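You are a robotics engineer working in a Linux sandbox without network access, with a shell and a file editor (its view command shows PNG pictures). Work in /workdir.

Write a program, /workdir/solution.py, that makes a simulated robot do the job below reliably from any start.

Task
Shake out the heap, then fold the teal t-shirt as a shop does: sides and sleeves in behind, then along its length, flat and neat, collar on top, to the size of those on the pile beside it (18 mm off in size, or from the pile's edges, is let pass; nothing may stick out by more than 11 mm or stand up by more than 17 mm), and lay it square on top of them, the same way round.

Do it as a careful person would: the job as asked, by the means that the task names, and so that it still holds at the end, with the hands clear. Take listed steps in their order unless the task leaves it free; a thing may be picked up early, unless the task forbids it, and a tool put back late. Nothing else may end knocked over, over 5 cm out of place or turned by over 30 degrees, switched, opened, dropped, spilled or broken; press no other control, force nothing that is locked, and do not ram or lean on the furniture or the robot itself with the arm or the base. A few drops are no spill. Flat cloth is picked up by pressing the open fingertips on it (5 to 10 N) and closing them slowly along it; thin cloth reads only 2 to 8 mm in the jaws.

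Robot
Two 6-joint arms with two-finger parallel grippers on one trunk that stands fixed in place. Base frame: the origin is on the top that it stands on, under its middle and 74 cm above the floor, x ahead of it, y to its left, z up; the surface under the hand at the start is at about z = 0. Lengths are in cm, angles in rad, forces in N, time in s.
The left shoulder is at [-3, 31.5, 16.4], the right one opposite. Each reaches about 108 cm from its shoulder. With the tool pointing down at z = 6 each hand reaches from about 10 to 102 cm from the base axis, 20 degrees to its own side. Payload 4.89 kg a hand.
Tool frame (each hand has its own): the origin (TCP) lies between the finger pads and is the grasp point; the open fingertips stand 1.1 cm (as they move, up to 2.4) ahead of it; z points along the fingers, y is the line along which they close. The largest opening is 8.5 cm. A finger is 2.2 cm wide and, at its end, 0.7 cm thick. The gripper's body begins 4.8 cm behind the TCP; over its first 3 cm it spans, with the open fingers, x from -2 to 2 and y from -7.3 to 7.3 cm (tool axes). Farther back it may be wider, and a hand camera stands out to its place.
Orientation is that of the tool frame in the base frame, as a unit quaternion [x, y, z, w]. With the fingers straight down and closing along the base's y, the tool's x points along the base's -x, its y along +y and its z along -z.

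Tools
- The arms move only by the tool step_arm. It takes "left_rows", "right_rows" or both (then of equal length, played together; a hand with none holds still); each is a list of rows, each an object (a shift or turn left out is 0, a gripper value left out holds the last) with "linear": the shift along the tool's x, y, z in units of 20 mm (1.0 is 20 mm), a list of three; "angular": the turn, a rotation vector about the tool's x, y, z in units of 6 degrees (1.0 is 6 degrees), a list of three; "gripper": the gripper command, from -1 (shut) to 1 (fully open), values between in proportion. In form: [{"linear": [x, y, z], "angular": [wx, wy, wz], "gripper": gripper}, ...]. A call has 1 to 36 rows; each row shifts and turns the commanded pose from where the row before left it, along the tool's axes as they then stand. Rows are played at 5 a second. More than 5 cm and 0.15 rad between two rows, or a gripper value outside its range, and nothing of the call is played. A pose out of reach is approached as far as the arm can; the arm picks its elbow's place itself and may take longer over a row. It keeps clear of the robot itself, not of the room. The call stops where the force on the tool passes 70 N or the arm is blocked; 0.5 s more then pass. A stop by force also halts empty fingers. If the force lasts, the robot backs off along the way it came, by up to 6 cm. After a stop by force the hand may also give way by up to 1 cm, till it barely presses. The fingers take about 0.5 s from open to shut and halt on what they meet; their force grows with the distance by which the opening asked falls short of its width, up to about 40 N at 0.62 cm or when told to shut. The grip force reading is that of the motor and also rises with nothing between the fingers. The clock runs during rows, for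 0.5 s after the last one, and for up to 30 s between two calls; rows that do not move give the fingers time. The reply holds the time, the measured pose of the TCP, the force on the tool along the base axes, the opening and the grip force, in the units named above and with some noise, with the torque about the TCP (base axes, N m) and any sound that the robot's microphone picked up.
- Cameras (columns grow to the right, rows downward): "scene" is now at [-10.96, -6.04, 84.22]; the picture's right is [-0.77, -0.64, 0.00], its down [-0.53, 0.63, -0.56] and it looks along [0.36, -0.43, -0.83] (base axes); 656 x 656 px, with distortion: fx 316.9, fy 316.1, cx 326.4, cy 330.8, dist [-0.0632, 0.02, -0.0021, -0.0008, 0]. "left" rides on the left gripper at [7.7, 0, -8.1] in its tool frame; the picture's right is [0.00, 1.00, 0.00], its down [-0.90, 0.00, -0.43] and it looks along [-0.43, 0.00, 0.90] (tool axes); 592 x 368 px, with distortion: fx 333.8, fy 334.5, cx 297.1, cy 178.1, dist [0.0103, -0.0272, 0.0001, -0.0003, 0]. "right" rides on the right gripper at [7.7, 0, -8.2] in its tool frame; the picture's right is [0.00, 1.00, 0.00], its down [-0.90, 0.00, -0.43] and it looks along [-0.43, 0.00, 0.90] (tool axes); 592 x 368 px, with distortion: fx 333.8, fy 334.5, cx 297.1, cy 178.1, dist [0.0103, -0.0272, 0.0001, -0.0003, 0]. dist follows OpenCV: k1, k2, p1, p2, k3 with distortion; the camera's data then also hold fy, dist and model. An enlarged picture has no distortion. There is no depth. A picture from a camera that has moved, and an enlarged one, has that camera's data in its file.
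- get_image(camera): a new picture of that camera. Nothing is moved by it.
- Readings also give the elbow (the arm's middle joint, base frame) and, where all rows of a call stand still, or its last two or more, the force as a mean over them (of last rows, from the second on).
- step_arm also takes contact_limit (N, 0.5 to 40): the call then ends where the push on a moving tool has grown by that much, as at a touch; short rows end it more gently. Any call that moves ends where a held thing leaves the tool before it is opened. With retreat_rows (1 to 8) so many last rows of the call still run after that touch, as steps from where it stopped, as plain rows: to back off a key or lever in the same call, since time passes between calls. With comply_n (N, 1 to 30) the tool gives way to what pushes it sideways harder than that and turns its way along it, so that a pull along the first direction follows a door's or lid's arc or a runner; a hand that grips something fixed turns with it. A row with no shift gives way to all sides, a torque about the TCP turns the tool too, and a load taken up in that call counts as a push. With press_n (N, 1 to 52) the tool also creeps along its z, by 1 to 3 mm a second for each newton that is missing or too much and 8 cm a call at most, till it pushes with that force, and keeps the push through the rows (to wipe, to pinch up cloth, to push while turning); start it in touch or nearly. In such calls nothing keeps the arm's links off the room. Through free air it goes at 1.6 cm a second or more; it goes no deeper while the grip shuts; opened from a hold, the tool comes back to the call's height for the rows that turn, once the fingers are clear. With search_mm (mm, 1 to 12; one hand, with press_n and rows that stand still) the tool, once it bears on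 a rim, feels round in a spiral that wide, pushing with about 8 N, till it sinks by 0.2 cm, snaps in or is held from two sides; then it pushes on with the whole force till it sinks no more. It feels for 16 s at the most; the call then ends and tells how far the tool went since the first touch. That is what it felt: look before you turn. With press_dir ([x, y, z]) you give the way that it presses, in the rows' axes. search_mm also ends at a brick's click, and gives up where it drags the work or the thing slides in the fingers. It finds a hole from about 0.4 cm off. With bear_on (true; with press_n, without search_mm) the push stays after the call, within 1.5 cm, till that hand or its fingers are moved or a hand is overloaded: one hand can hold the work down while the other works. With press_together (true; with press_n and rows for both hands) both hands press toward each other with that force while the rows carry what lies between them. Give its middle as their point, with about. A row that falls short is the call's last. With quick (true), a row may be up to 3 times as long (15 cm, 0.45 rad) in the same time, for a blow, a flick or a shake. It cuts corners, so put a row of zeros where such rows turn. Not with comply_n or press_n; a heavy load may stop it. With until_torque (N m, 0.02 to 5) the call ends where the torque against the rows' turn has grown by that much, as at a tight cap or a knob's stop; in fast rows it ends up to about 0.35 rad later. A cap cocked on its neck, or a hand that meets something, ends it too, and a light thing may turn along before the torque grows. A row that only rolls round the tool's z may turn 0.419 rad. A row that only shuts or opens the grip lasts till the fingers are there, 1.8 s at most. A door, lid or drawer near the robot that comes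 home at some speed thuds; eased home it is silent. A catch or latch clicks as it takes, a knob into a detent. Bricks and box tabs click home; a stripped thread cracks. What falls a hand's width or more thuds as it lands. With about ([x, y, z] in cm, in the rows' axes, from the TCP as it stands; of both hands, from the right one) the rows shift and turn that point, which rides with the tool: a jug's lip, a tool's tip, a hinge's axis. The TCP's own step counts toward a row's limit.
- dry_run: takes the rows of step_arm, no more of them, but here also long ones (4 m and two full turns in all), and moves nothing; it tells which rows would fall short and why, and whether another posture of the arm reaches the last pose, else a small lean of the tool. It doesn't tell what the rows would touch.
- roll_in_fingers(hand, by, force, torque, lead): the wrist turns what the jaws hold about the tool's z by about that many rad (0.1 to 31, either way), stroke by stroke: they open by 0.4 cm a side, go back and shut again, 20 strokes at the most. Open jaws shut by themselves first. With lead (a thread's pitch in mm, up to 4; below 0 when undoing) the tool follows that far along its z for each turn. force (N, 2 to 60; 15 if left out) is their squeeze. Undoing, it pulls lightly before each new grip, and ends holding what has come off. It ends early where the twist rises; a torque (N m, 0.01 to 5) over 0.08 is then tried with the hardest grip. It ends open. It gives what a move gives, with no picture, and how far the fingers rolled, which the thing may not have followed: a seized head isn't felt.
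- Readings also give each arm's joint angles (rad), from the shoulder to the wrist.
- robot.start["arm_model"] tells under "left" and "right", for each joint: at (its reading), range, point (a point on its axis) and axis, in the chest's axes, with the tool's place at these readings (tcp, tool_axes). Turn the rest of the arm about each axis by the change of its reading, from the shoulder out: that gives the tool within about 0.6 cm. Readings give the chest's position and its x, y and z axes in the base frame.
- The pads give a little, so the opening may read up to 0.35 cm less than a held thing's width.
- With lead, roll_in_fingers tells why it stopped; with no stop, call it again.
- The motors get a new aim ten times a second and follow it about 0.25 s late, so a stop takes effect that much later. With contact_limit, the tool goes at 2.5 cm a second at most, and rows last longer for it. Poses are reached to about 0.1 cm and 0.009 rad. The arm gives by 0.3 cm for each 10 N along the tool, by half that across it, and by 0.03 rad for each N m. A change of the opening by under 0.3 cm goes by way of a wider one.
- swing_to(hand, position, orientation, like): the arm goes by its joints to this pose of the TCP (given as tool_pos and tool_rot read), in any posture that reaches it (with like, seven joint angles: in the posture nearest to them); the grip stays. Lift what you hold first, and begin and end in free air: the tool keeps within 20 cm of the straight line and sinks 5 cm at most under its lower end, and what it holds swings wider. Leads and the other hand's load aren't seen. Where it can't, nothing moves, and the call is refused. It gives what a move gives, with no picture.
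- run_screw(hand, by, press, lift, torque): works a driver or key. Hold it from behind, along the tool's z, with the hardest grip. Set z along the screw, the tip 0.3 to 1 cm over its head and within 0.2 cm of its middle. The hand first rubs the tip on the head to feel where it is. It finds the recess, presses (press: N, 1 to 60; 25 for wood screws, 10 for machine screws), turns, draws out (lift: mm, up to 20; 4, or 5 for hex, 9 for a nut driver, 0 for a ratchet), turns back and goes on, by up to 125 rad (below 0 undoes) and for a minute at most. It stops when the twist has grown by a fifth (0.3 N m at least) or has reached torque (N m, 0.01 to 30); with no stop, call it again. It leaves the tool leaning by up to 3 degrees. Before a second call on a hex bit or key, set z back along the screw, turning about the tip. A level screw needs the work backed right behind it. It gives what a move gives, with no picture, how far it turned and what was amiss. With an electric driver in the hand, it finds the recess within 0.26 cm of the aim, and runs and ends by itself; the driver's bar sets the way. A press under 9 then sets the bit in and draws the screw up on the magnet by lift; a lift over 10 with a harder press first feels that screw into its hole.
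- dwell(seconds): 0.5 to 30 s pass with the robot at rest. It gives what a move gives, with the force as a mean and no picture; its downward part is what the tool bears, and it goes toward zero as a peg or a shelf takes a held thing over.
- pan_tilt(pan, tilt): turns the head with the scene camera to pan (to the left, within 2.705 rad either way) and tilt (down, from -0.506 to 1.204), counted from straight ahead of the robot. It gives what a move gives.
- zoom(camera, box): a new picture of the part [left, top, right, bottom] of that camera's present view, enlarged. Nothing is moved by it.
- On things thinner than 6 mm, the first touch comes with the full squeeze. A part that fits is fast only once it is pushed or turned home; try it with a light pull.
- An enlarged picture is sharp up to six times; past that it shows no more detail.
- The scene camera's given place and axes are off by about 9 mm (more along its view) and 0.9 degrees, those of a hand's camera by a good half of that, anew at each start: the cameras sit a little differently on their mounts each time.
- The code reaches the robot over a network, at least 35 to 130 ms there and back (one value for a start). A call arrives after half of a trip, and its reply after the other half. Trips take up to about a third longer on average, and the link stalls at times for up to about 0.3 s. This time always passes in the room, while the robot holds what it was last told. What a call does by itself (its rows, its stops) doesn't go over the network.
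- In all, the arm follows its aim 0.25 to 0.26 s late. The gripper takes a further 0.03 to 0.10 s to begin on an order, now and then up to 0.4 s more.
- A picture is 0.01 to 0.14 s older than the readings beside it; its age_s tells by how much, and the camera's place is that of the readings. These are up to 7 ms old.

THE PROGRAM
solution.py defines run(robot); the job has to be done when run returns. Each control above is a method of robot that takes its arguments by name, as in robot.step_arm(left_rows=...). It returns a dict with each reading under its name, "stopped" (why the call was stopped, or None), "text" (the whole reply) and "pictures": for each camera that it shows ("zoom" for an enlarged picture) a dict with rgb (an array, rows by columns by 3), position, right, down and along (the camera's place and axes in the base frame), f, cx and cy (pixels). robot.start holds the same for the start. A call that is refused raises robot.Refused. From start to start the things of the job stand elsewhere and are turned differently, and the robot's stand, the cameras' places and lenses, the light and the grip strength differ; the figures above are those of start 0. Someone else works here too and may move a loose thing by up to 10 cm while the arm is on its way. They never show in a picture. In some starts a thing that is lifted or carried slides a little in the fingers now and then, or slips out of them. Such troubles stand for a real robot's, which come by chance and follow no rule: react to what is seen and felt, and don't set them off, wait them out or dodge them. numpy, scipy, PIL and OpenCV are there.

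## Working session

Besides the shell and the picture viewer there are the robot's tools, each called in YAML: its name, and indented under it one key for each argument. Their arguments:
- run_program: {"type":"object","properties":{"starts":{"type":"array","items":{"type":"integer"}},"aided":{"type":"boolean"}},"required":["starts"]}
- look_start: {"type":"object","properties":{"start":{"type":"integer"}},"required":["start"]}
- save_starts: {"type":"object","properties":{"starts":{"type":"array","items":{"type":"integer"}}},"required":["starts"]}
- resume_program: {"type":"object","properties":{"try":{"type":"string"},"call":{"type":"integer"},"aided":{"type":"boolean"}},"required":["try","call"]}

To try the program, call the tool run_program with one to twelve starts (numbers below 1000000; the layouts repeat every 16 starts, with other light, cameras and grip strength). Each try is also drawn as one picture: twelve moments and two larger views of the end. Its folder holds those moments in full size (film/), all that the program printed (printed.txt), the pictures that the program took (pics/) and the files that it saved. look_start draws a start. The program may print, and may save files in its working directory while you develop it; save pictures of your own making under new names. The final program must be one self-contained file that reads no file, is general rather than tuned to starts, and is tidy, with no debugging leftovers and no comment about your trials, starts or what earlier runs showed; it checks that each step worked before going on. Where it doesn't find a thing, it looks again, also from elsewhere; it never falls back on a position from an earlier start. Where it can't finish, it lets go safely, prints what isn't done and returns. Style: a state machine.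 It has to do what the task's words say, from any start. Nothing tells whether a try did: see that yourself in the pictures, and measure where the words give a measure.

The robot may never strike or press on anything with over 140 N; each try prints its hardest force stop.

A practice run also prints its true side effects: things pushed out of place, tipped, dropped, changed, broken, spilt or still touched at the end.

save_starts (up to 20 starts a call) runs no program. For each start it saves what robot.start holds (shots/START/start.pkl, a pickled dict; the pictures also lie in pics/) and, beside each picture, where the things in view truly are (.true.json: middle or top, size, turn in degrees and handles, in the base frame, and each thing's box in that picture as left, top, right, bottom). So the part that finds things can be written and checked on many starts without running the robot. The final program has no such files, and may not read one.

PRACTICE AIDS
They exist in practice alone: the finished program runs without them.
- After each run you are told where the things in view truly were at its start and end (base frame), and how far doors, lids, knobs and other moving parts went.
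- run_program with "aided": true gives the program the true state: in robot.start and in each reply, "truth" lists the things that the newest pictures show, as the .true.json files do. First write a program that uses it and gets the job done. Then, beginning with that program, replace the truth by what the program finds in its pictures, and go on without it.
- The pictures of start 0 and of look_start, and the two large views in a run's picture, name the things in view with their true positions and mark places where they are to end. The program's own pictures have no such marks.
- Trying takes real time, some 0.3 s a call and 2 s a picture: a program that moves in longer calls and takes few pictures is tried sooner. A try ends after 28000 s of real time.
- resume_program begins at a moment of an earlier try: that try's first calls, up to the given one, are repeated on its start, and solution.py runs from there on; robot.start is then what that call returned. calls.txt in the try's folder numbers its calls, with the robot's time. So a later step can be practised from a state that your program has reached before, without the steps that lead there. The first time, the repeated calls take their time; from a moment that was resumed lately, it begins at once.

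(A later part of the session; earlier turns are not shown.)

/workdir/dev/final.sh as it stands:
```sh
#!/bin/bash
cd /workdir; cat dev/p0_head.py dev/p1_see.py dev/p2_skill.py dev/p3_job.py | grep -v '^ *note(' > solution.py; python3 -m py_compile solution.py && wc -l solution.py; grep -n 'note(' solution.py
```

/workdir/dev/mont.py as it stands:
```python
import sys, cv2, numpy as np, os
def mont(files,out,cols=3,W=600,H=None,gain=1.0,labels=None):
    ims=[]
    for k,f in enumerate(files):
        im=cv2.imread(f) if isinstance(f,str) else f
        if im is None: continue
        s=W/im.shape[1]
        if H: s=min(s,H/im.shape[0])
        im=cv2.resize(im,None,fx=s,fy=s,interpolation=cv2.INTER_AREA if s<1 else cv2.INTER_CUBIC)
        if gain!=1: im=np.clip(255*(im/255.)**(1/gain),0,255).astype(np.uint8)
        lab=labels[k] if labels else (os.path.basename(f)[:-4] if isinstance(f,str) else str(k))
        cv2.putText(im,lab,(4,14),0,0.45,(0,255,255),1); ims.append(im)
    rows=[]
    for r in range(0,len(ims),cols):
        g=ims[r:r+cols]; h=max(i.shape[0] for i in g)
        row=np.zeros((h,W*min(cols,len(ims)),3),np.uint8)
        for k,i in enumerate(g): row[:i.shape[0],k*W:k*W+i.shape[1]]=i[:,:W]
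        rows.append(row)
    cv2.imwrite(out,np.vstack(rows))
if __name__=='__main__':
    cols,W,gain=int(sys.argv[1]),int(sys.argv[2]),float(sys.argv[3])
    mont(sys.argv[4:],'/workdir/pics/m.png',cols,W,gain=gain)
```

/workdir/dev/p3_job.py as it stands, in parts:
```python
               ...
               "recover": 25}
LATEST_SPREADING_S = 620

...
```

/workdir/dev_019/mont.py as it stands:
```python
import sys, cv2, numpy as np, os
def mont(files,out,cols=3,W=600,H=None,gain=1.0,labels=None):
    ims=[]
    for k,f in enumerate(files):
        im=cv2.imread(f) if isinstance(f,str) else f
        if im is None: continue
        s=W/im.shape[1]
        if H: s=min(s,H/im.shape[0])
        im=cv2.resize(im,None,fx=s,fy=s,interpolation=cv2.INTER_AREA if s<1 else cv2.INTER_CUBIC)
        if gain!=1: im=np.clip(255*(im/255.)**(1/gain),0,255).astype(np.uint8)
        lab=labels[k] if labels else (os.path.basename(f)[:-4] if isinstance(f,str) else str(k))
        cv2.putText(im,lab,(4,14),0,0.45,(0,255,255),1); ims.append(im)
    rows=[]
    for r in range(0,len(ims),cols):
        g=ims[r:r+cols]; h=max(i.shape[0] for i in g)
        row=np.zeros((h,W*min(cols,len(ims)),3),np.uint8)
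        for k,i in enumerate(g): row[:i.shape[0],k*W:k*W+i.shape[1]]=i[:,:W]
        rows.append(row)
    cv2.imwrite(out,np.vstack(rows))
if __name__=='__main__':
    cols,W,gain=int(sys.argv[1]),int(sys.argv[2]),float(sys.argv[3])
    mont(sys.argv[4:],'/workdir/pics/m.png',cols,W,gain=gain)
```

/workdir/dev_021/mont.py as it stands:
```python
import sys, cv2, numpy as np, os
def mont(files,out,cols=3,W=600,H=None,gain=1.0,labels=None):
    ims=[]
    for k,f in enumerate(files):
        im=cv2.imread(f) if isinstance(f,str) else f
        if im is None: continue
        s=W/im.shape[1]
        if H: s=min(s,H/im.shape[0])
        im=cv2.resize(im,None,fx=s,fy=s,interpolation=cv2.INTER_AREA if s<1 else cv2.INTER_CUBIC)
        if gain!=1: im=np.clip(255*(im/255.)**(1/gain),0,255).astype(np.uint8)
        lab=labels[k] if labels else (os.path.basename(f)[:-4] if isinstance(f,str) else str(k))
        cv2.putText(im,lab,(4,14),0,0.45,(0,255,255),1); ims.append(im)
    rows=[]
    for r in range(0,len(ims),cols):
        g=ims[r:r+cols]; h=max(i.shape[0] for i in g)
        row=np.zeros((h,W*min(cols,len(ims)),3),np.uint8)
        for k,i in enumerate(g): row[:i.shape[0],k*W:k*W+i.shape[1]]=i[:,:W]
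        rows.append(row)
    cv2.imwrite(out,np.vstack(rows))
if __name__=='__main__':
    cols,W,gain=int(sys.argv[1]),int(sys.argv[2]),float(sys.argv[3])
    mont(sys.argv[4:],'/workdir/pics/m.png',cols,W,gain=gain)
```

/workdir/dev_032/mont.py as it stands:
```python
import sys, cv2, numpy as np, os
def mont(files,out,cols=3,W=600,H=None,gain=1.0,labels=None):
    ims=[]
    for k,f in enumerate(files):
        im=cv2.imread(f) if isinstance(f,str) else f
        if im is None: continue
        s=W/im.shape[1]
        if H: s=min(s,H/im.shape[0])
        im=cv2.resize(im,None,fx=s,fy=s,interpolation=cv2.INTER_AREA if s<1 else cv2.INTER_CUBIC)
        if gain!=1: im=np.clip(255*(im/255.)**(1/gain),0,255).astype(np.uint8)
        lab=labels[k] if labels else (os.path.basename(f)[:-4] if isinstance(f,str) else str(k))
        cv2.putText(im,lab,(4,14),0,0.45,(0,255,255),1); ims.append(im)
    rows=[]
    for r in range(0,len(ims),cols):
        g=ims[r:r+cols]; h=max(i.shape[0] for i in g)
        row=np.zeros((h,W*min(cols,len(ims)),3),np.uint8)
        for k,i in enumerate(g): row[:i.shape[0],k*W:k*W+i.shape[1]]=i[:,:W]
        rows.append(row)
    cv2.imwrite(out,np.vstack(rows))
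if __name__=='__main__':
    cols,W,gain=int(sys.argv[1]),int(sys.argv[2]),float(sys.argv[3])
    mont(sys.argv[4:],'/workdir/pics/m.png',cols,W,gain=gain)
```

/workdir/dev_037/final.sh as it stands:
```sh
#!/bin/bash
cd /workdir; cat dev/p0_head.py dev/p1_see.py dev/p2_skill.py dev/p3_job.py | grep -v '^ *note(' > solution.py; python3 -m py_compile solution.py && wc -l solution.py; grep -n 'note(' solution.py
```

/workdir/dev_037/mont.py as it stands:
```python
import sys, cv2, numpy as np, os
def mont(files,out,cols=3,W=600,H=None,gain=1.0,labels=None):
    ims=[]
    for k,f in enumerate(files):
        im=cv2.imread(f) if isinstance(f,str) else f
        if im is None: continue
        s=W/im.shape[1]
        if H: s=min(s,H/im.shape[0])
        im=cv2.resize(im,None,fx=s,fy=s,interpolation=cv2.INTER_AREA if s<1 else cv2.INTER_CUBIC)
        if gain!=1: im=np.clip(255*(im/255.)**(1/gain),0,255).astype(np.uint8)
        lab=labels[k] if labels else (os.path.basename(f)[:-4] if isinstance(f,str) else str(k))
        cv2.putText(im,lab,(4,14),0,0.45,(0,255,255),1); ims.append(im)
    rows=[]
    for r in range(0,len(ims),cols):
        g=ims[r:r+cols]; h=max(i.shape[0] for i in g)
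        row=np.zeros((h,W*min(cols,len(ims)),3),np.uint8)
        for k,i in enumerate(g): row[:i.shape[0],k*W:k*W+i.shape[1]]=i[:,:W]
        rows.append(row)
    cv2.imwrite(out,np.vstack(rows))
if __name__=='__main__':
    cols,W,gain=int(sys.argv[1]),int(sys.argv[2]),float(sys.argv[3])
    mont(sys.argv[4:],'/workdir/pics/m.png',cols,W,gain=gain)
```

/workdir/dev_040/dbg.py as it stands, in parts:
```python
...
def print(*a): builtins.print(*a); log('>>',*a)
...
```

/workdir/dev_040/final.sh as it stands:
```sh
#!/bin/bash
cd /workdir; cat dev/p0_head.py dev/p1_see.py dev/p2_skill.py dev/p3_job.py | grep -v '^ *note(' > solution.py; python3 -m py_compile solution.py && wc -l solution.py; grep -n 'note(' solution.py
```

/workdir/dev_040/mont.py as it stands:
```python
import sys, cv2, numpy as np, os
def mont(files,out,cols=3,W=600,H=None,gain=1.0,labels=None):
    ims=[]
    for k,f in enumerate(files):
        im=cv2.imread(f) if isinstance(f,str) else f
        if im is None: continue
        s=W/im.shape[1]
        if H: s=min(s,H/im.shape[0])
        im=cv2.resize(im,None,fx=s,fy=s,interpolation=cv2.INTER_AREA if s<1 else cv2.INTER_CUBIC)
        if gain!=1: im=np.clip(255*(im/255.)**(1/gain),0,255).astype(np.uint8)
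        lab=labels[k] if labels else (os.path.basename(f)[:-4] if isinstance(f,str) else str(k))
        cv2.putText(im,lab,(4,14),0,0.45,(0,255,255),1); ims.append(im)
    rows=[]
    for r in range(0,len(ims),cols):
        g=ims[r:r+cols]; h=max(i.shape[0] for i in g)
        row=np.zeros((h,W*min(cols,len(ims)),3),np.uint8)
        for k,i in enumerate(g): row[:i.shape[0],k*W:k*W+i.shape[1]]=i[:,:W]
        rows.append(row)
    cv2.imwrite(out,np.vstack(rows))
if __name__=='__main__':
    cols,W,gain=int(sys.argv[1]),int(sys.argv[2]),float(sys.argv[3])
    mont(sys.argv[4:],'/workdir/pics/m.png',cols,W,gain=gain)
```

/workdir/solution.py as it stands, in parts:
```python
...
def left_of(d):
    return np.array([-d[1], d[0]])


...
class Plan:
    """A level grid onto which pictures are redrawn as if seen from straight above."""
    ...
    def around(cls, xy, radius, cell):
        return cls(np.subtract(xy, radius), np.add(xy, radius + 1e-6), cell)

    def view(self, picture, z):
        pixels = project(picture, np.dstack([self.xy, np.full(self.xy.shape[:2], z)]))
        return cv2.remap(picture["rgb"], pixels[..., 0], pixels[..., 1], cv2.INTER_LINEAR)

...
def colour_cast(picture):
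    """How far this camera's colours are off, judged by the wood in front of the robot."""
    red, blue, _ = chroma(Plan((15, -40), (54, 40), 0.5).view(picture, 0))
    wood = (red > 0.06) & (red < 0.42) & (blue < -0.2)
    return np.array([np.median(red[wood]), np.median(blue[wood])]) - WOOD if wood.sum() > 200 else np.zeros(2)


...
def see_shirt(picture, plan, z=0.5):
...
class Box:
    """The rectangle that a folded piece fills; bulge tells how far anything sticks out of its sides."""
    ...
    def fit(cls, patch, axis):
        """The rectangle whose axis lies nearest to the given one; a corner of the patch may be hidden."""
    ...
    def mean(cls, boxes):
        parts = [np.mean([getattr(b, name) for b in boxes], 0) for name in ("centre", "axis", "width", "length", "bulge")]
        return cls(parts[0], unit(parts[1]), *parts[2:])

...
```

View /workdir/pics/m2.png

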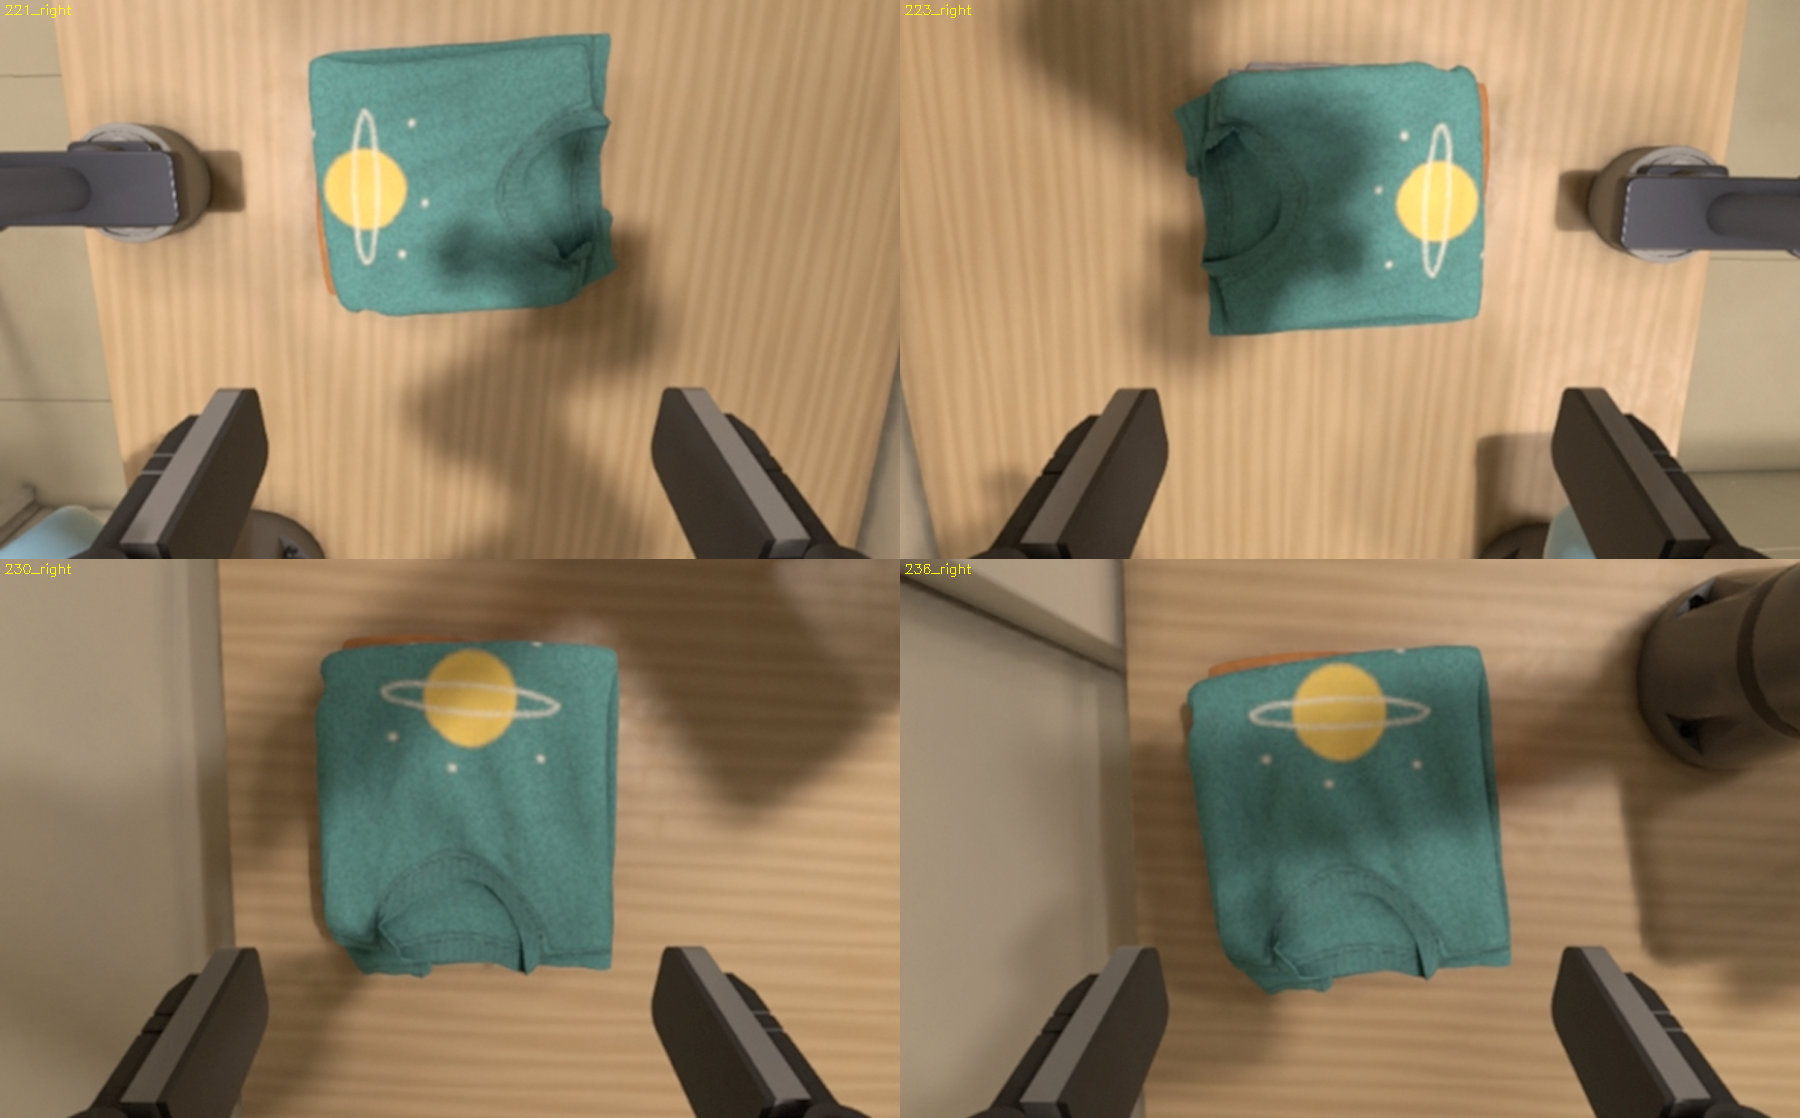

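```bash
cd /workdir && cat > dev/ends.py <<'E'
import sys,glob,json,numpy as np,cv2
sys.path.insert(0,'/workdir'); sys.path.insert(0,'/workdir/dev')
import solution as S
from mont import mont
def load(f):
    p=json.load(open(f[:-4]+'.json')); p['rgb']=cv2.imread(f)[:,:,::-1].copy()
    for k in('position','right','down','along'): p[k]=np.array(p[k])
    return p
ims=[];labs=[]
for d in sorted(glob.glob('runs/040_start3*')+glob.glob('runs/041_start3*')):
    if 'Done: the' not in open(d+'/printed.txt').read(): print(d,'not done'); continue
    F=sorted(glob.glob(d+'/pics/*_right.png'))
    cast=S.colour_cast(load(F[1]))
    pair=[f for f in F if abs(load(f)['right'][0])>0.95][-2:]
    res=[]
    for f in pair:
        p=load(f); p['cast']=cast
        z=S.PILE_HEIGHT+1.0
        pa=S.see_shirt(p,S.Plan.around((28,0),24,0.12),z); b=S.Box.fit(pa,S.X)
        al=(pa.outline-b.centre)@b.axis; ac=(pa.outline-b.centre)@S.left_of(b.axis)
        st=np.arange(-0.46*b.width,0.46*b.width,0.4); r=[]
        for s in(1,-1):
            e=np.array([(s*al)[abs(ac-v)<0.3].max(initial=0) for v in st])
            r.append(e.max()-np.median(e))
        res.append(r)
        im=S.Plan.around(b.centre,16,0.08).view(p,z)[::-1,::-1,::-1].copy()
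    ims.append(im);labs.append(d[-3:])
    print(d,[x[-13:] for x in pair],'collar end / fold end stick out:',np.round(np.mean(res,0),2),np.round(np.array(res)[:,0],2), [l.strip() for l in open(d+'/printed.txt') if 'on the pile:' in l][-1])
mont(ims,'pics/m3.png',5,380,gain=1.3,labels=labs)
E
timeout 200 python3 dev/ends.py
```

```text
runs/040_start308 ['220_right.png', '222_right.png'] collar end / fold end stick out: [0.15 0.17] [0.18 0.11] on the pile: 19.7 x 23.9 at (28.7, -0.4) heading 2, bulge 0.3; 0.6 from the edges, stands up by 0.7
runs/040_start309 not done
runs/040_start310 not done
runs/040_start311 ['176_right.png', '178_right.png'] collar end / fold end stick out: [1.  0.3] [0.92 1.07] on the pile: 22.2 x 25.1 at (28.4, 0.0) heading 2, bulge 0.1; 0.9 from the edges, stands up by 0.6
runs/040_start312 ['200_right.png', '202_right.png'] collar end / fold end stick out: [0.32 0.15] [0.28 0.36] on the pile: 22.3 x 24.4 at (26.9, -1.1) heading 4, bulge 0.3; 0.9 from the edges, stands up by 0.6
runs/040_start313 ['201_right.png', '203_right.png'] collar end / fold end stick out: [0.41 0.09] [0.41 0.41] on the pile: 20.3 x 24.4 at (24.7, -1.3) heading 3, bulge 0.2; 0.5 from the edges, stands up by 0.7
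runs/040_start314 ['348_right.png', '350_right.png'] collar end / fold end stick out: [0.74 0.14] [0.6  0.88] on the pile: 20.7 x 24.4 at (22.5, 2.0) heading -3, bulge 0.3; 0.7 from the edges, stands up by 0.6
runs/040_start315 ['404_right.png', '406_right.png'] collar end / fold end stick out: [0.58 0.35] [0.55 0.61] on the pile: 20.9 x 24.8 at (20.6, 2.0) heading -2, bulge 0.3; 1.3 from the edges, stands up by 0.7
runs/040_start316 ['264_right.png', '266_right.png'] collar end / fold end stick out: [0.65 0.34] [0.63 0.66] on the pile: 21.3 x 25.0 at (29.3, -0.3) heading 1, bulge 0.4; 0.7 from the edges, stands up by 0.7
runs/040_start317 ['212_right.png', '214_right.png'] collar end / fold end stick out: [0.86 0.34] [0.84 0.88] on the pile: 20.4 x 24.0 at (28.8, -2.6) heading 7, bulge 0.1; 0.7 from the edges, stands up by 0.8
runs/041_start318 ['221_right.png', '223_right.png'] collar end / fold end stick out: [1.   0.25] [0.92 1.08] on the pile: 21.7 x 24.6 at (28.2, -0.0) heading 3, bulge 0.1; 1.6 from the edges, stands up by 0.7
runs/041_start319 ['211_right.png', '213_right.png'] collar end / fold end stick out: [0.75 0.09] [0.74 0.77] on the pile: 20.7 x 24.3 at (27.2, -1.3) heading 5, bulge 0.2; 0.3 from the edges, stands up by 0.7
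runs/041_start320 ['198_right.png', '200_right.png'] collar end / fold end stick out: [0.93 0.24] [0.91 0.95] on the pile: 20.2 x 24.9 at (31.6, -4.3) heading 13, bulge 0.1; 1.3 from the edges, stands up by 0.8
runs/041_start321 ['183_right.png', '185_right.png'] collar end / fold end stick out: [0.48 0.1 ] [0.47 0.48] on the pile: 21.1 x 23.6 at (25.0, -1.2) heading 1, bulge 0.3; 1.1 from the edges, stands up by 0.8
runs/041_start322 ['274_right.png', '276_right.png'] collar end / fold end stick out: [0.53 0.1 ] [0.49 0.57] on the pile: 20.9 x 23.6 at (29.0, 0.6) heading -1, bulge 0.1; 0.5 from the edges, stands up by 0.7
runs/041_start323 ['201_right.png', '203_right.png'] collar end / fold end stick out: [0.42 0.12] [0.38 0.47] on the pile: 20.0 x 24.1 at (27.4, -0.8) heading 2, bulge 0.2; 0.3 from the edges, stands up by 0.7
runs/041_start325 ['209_right.png', '211_right.png'] collar end / fold end stick out: [0.5  0.28] [0.52 0.49] on the pile: 20.9 x 23.7 at (27.5, -0.6) heading 3, bulge 0.2; 0.6 from the edges, stands up by 0.8
runs/041_start331 not done
```

View /workdir/pics/m3.png

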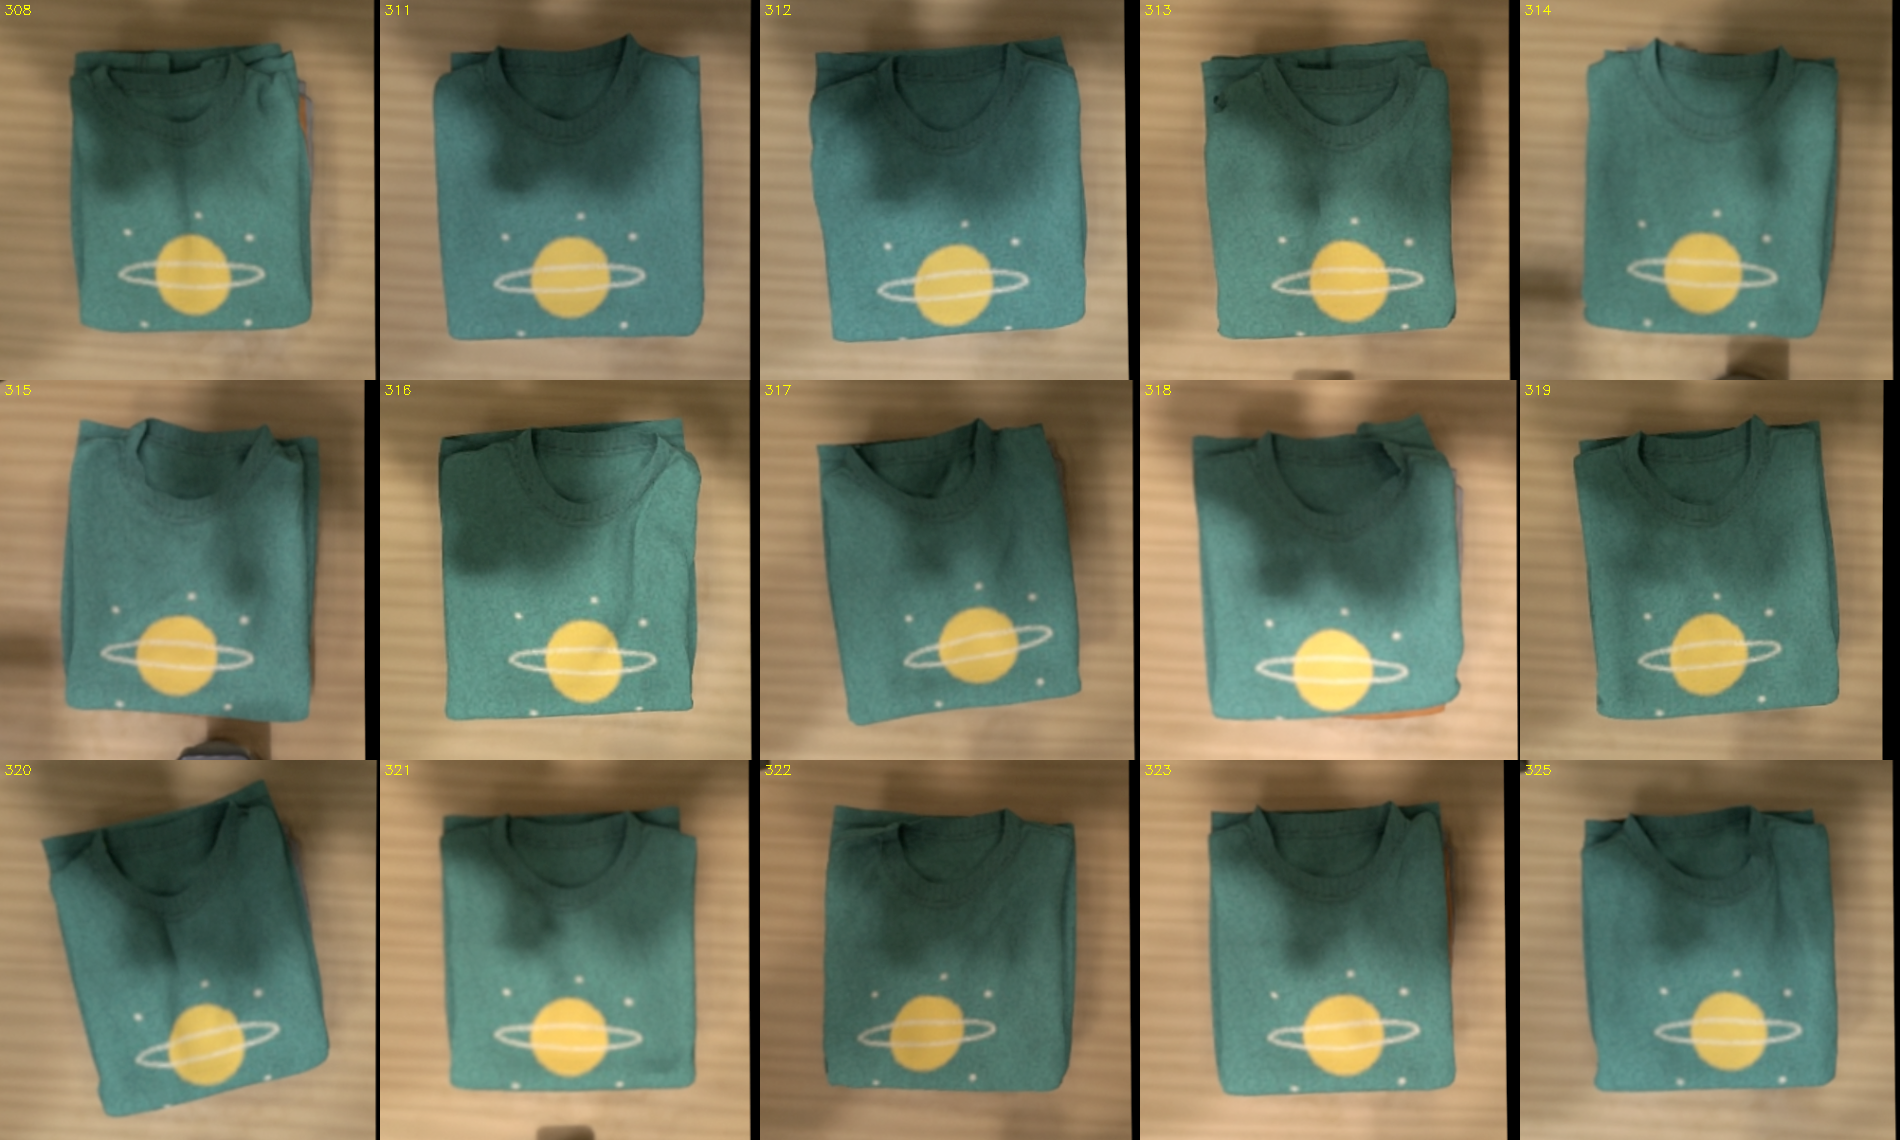

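```bash
cd /workdir && for d in runs/040_start309 runs/040_start310 runs/041_start331 runs/041_start320; do echo $d; stat -c '%y %n' $d/solution.py $d/printed.txt $d/film.png; ls -l --time-style=full-iso $d/pics | sed -n '2p;$p'; tail -n 1 $d/calls.txt; done; stat -c '%y %n' solution.py sol_040.py; for s in 318 319 320 321 322 323 325; do grep -E " s: (spread|pick_up)" runs/041_start$s/printed.txt | tail -n 1; done; grep -E "setback|not|nothing" runs/041_start331/printed.txt; for s in 316 317; do echo == $s; grep setback runs/040_start$s/printed.txt; done; for s in 318 319 320 321 322 323 325; do echo == $s; grep setback runs/041_start$s/printed.txt; done
```

```text
runs/040_start309
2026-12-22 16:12:34.519931478 +0000 runs/040_start309/solution.py
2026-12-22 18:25:51.597120651 +0000 runs/040_start309/printed.txt
1970-01-01 00:00:00.000000000 +0000 runs/040_start309/film.png
-rw-r--r-- 1 agent agent    270 1970-01-01 00:00:00.000000000 +0000 000_left.json
-rw-r--r-- 1 agent agent 250375 1970-01-01 00:00:00.000000000 +0000 468_right.png
427 645.9 s step_arm
runs/040_start310
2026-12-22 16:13:44.634743983 +0000 runs/040_start310/solution.py
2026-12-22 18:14:47.741150464 +0000 runs/040_start310/printed.txt
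1970-01-01 00:00:00.000000000 +0000 runs/040_start310/film.png
-rw-r--r-- 1 agent agent    272 1970-01-01 00:00:00.000000000 +0000 000_left.json
-rw-r--r-- 1 agent agent 247196 1970-01-01 00:00:00.000000000 +0000 468_right.png
430 667.0 s step_arm
runs/041_start331
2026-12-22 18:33:48.402224654 +0000 runs/041_start331/solution.py
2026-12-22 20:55:08.640246184 +0000 runs/041_start331/printed.txt
1970-01-01 00:00:00.000000000 +0000 runs/041_start331/film.png
-rw-r--r-- 1 agent agent    268 1970-01-01 00:00:00.000000000 +0000 000_left.json
-rw-r--r-- 1 agent agent 251785 1970-01-01 00:00:00.000000000 +0000 453_right.png
416 651.6 s step_arm
runs/041_start320
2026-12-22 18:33:22.743567840 +0000 runs/041_start320/solution.py
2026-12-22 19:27:56.084953388 +0000 runs/041_start320/printed.txt
1970-01-01 00:00:00.000000000 +0000 runs/041_start320/film.png
-rw-r--r-- 1 agent agent    270 1970-01-01 00:00:00.000000000 +0000 000_left.json
-rw-r--r-- 1 agent agent 238922 1970-01-01 00:00:00.000000000 +0000 214_right.png
183 275.6 s step_arm
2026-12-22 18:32:13.381103506 +0000 solution.py
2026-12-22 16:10:59.973266649 +0000 sol_040.py
130 s: spread
91 s: spread
91 s: spread
88 s: spread
205 s: spread
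111 s: spread
113 s: spread
  setback: stopped in row 11 (right hand): the held thing left the tool; the commanded pose is now the measured one
  setback: the left hand holds nothing
  setback: the left hand holds nothing
Not done: the shirt is not folded and on the pile.
== 316
== 317
== 318
== 319
== 320
== 321
== 322
  setback: the folded shirt is not of the pile's size
== 323
== 325
```

```bash
cd /workdir && sed -i 's/^LATEST_SPREADING_S = 620/LATEST_SPREADING_S = 1100/' dev/p3_job.py && dev/final.sh; diff solution.py runs/041_start320/solution.py; python3 -c "import solution; print(callable(solution.run))"; grep -nE "open\(|truth|pickle|imwrite|imread|np\.load|np\.save" solution.py; sed -n 1,25p solution.py
```

```text
1632 solution.py
957c957
< LATEST_SPREADING_S = 1100
---
> LATEST_SPREADING_S = 620
True
"""Shakes out the teal t-shirt, folds it as a shop does and lays it on the pile.

The shirt is hung by its corners until it lies face down with the collar toward the robot.
Its sides are folded in and its shoulders are folded over onto the hem. The pile is then slid to
where both hands reach it, the folded shirt is drawn up onto it, and the pile is pushed home.

Lengths are in cm and angles in degrees, unless a name says otherwise.
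"""
from collections import Counter, namedtuple
from contextlib import suppress

import cv2
import numpy as np
from scipy import ndimage, optimize
from scipy.spatial.transform import Rotation

HANDS = ("left", "right")
SIDE = {"left": 1, "right": -1}
OTHER = {"left": "right", "right": "left"}
DOWN = np.diag([-1.0, 1.0, -1.0])
TIP = 2.4
OPEN = 8.5
X, Y = np.eye(2)
# The arm: height of its shoulder, lengths of its links, and the way from the fingertips to the wrist.
SHOULDER, UPPER_ARM, FOREARM, WRIST_LINK, WRIST_OFFSET, WRIST = 16.3, 42.5, 39.2, 10.0, 13.3, 25.0
```

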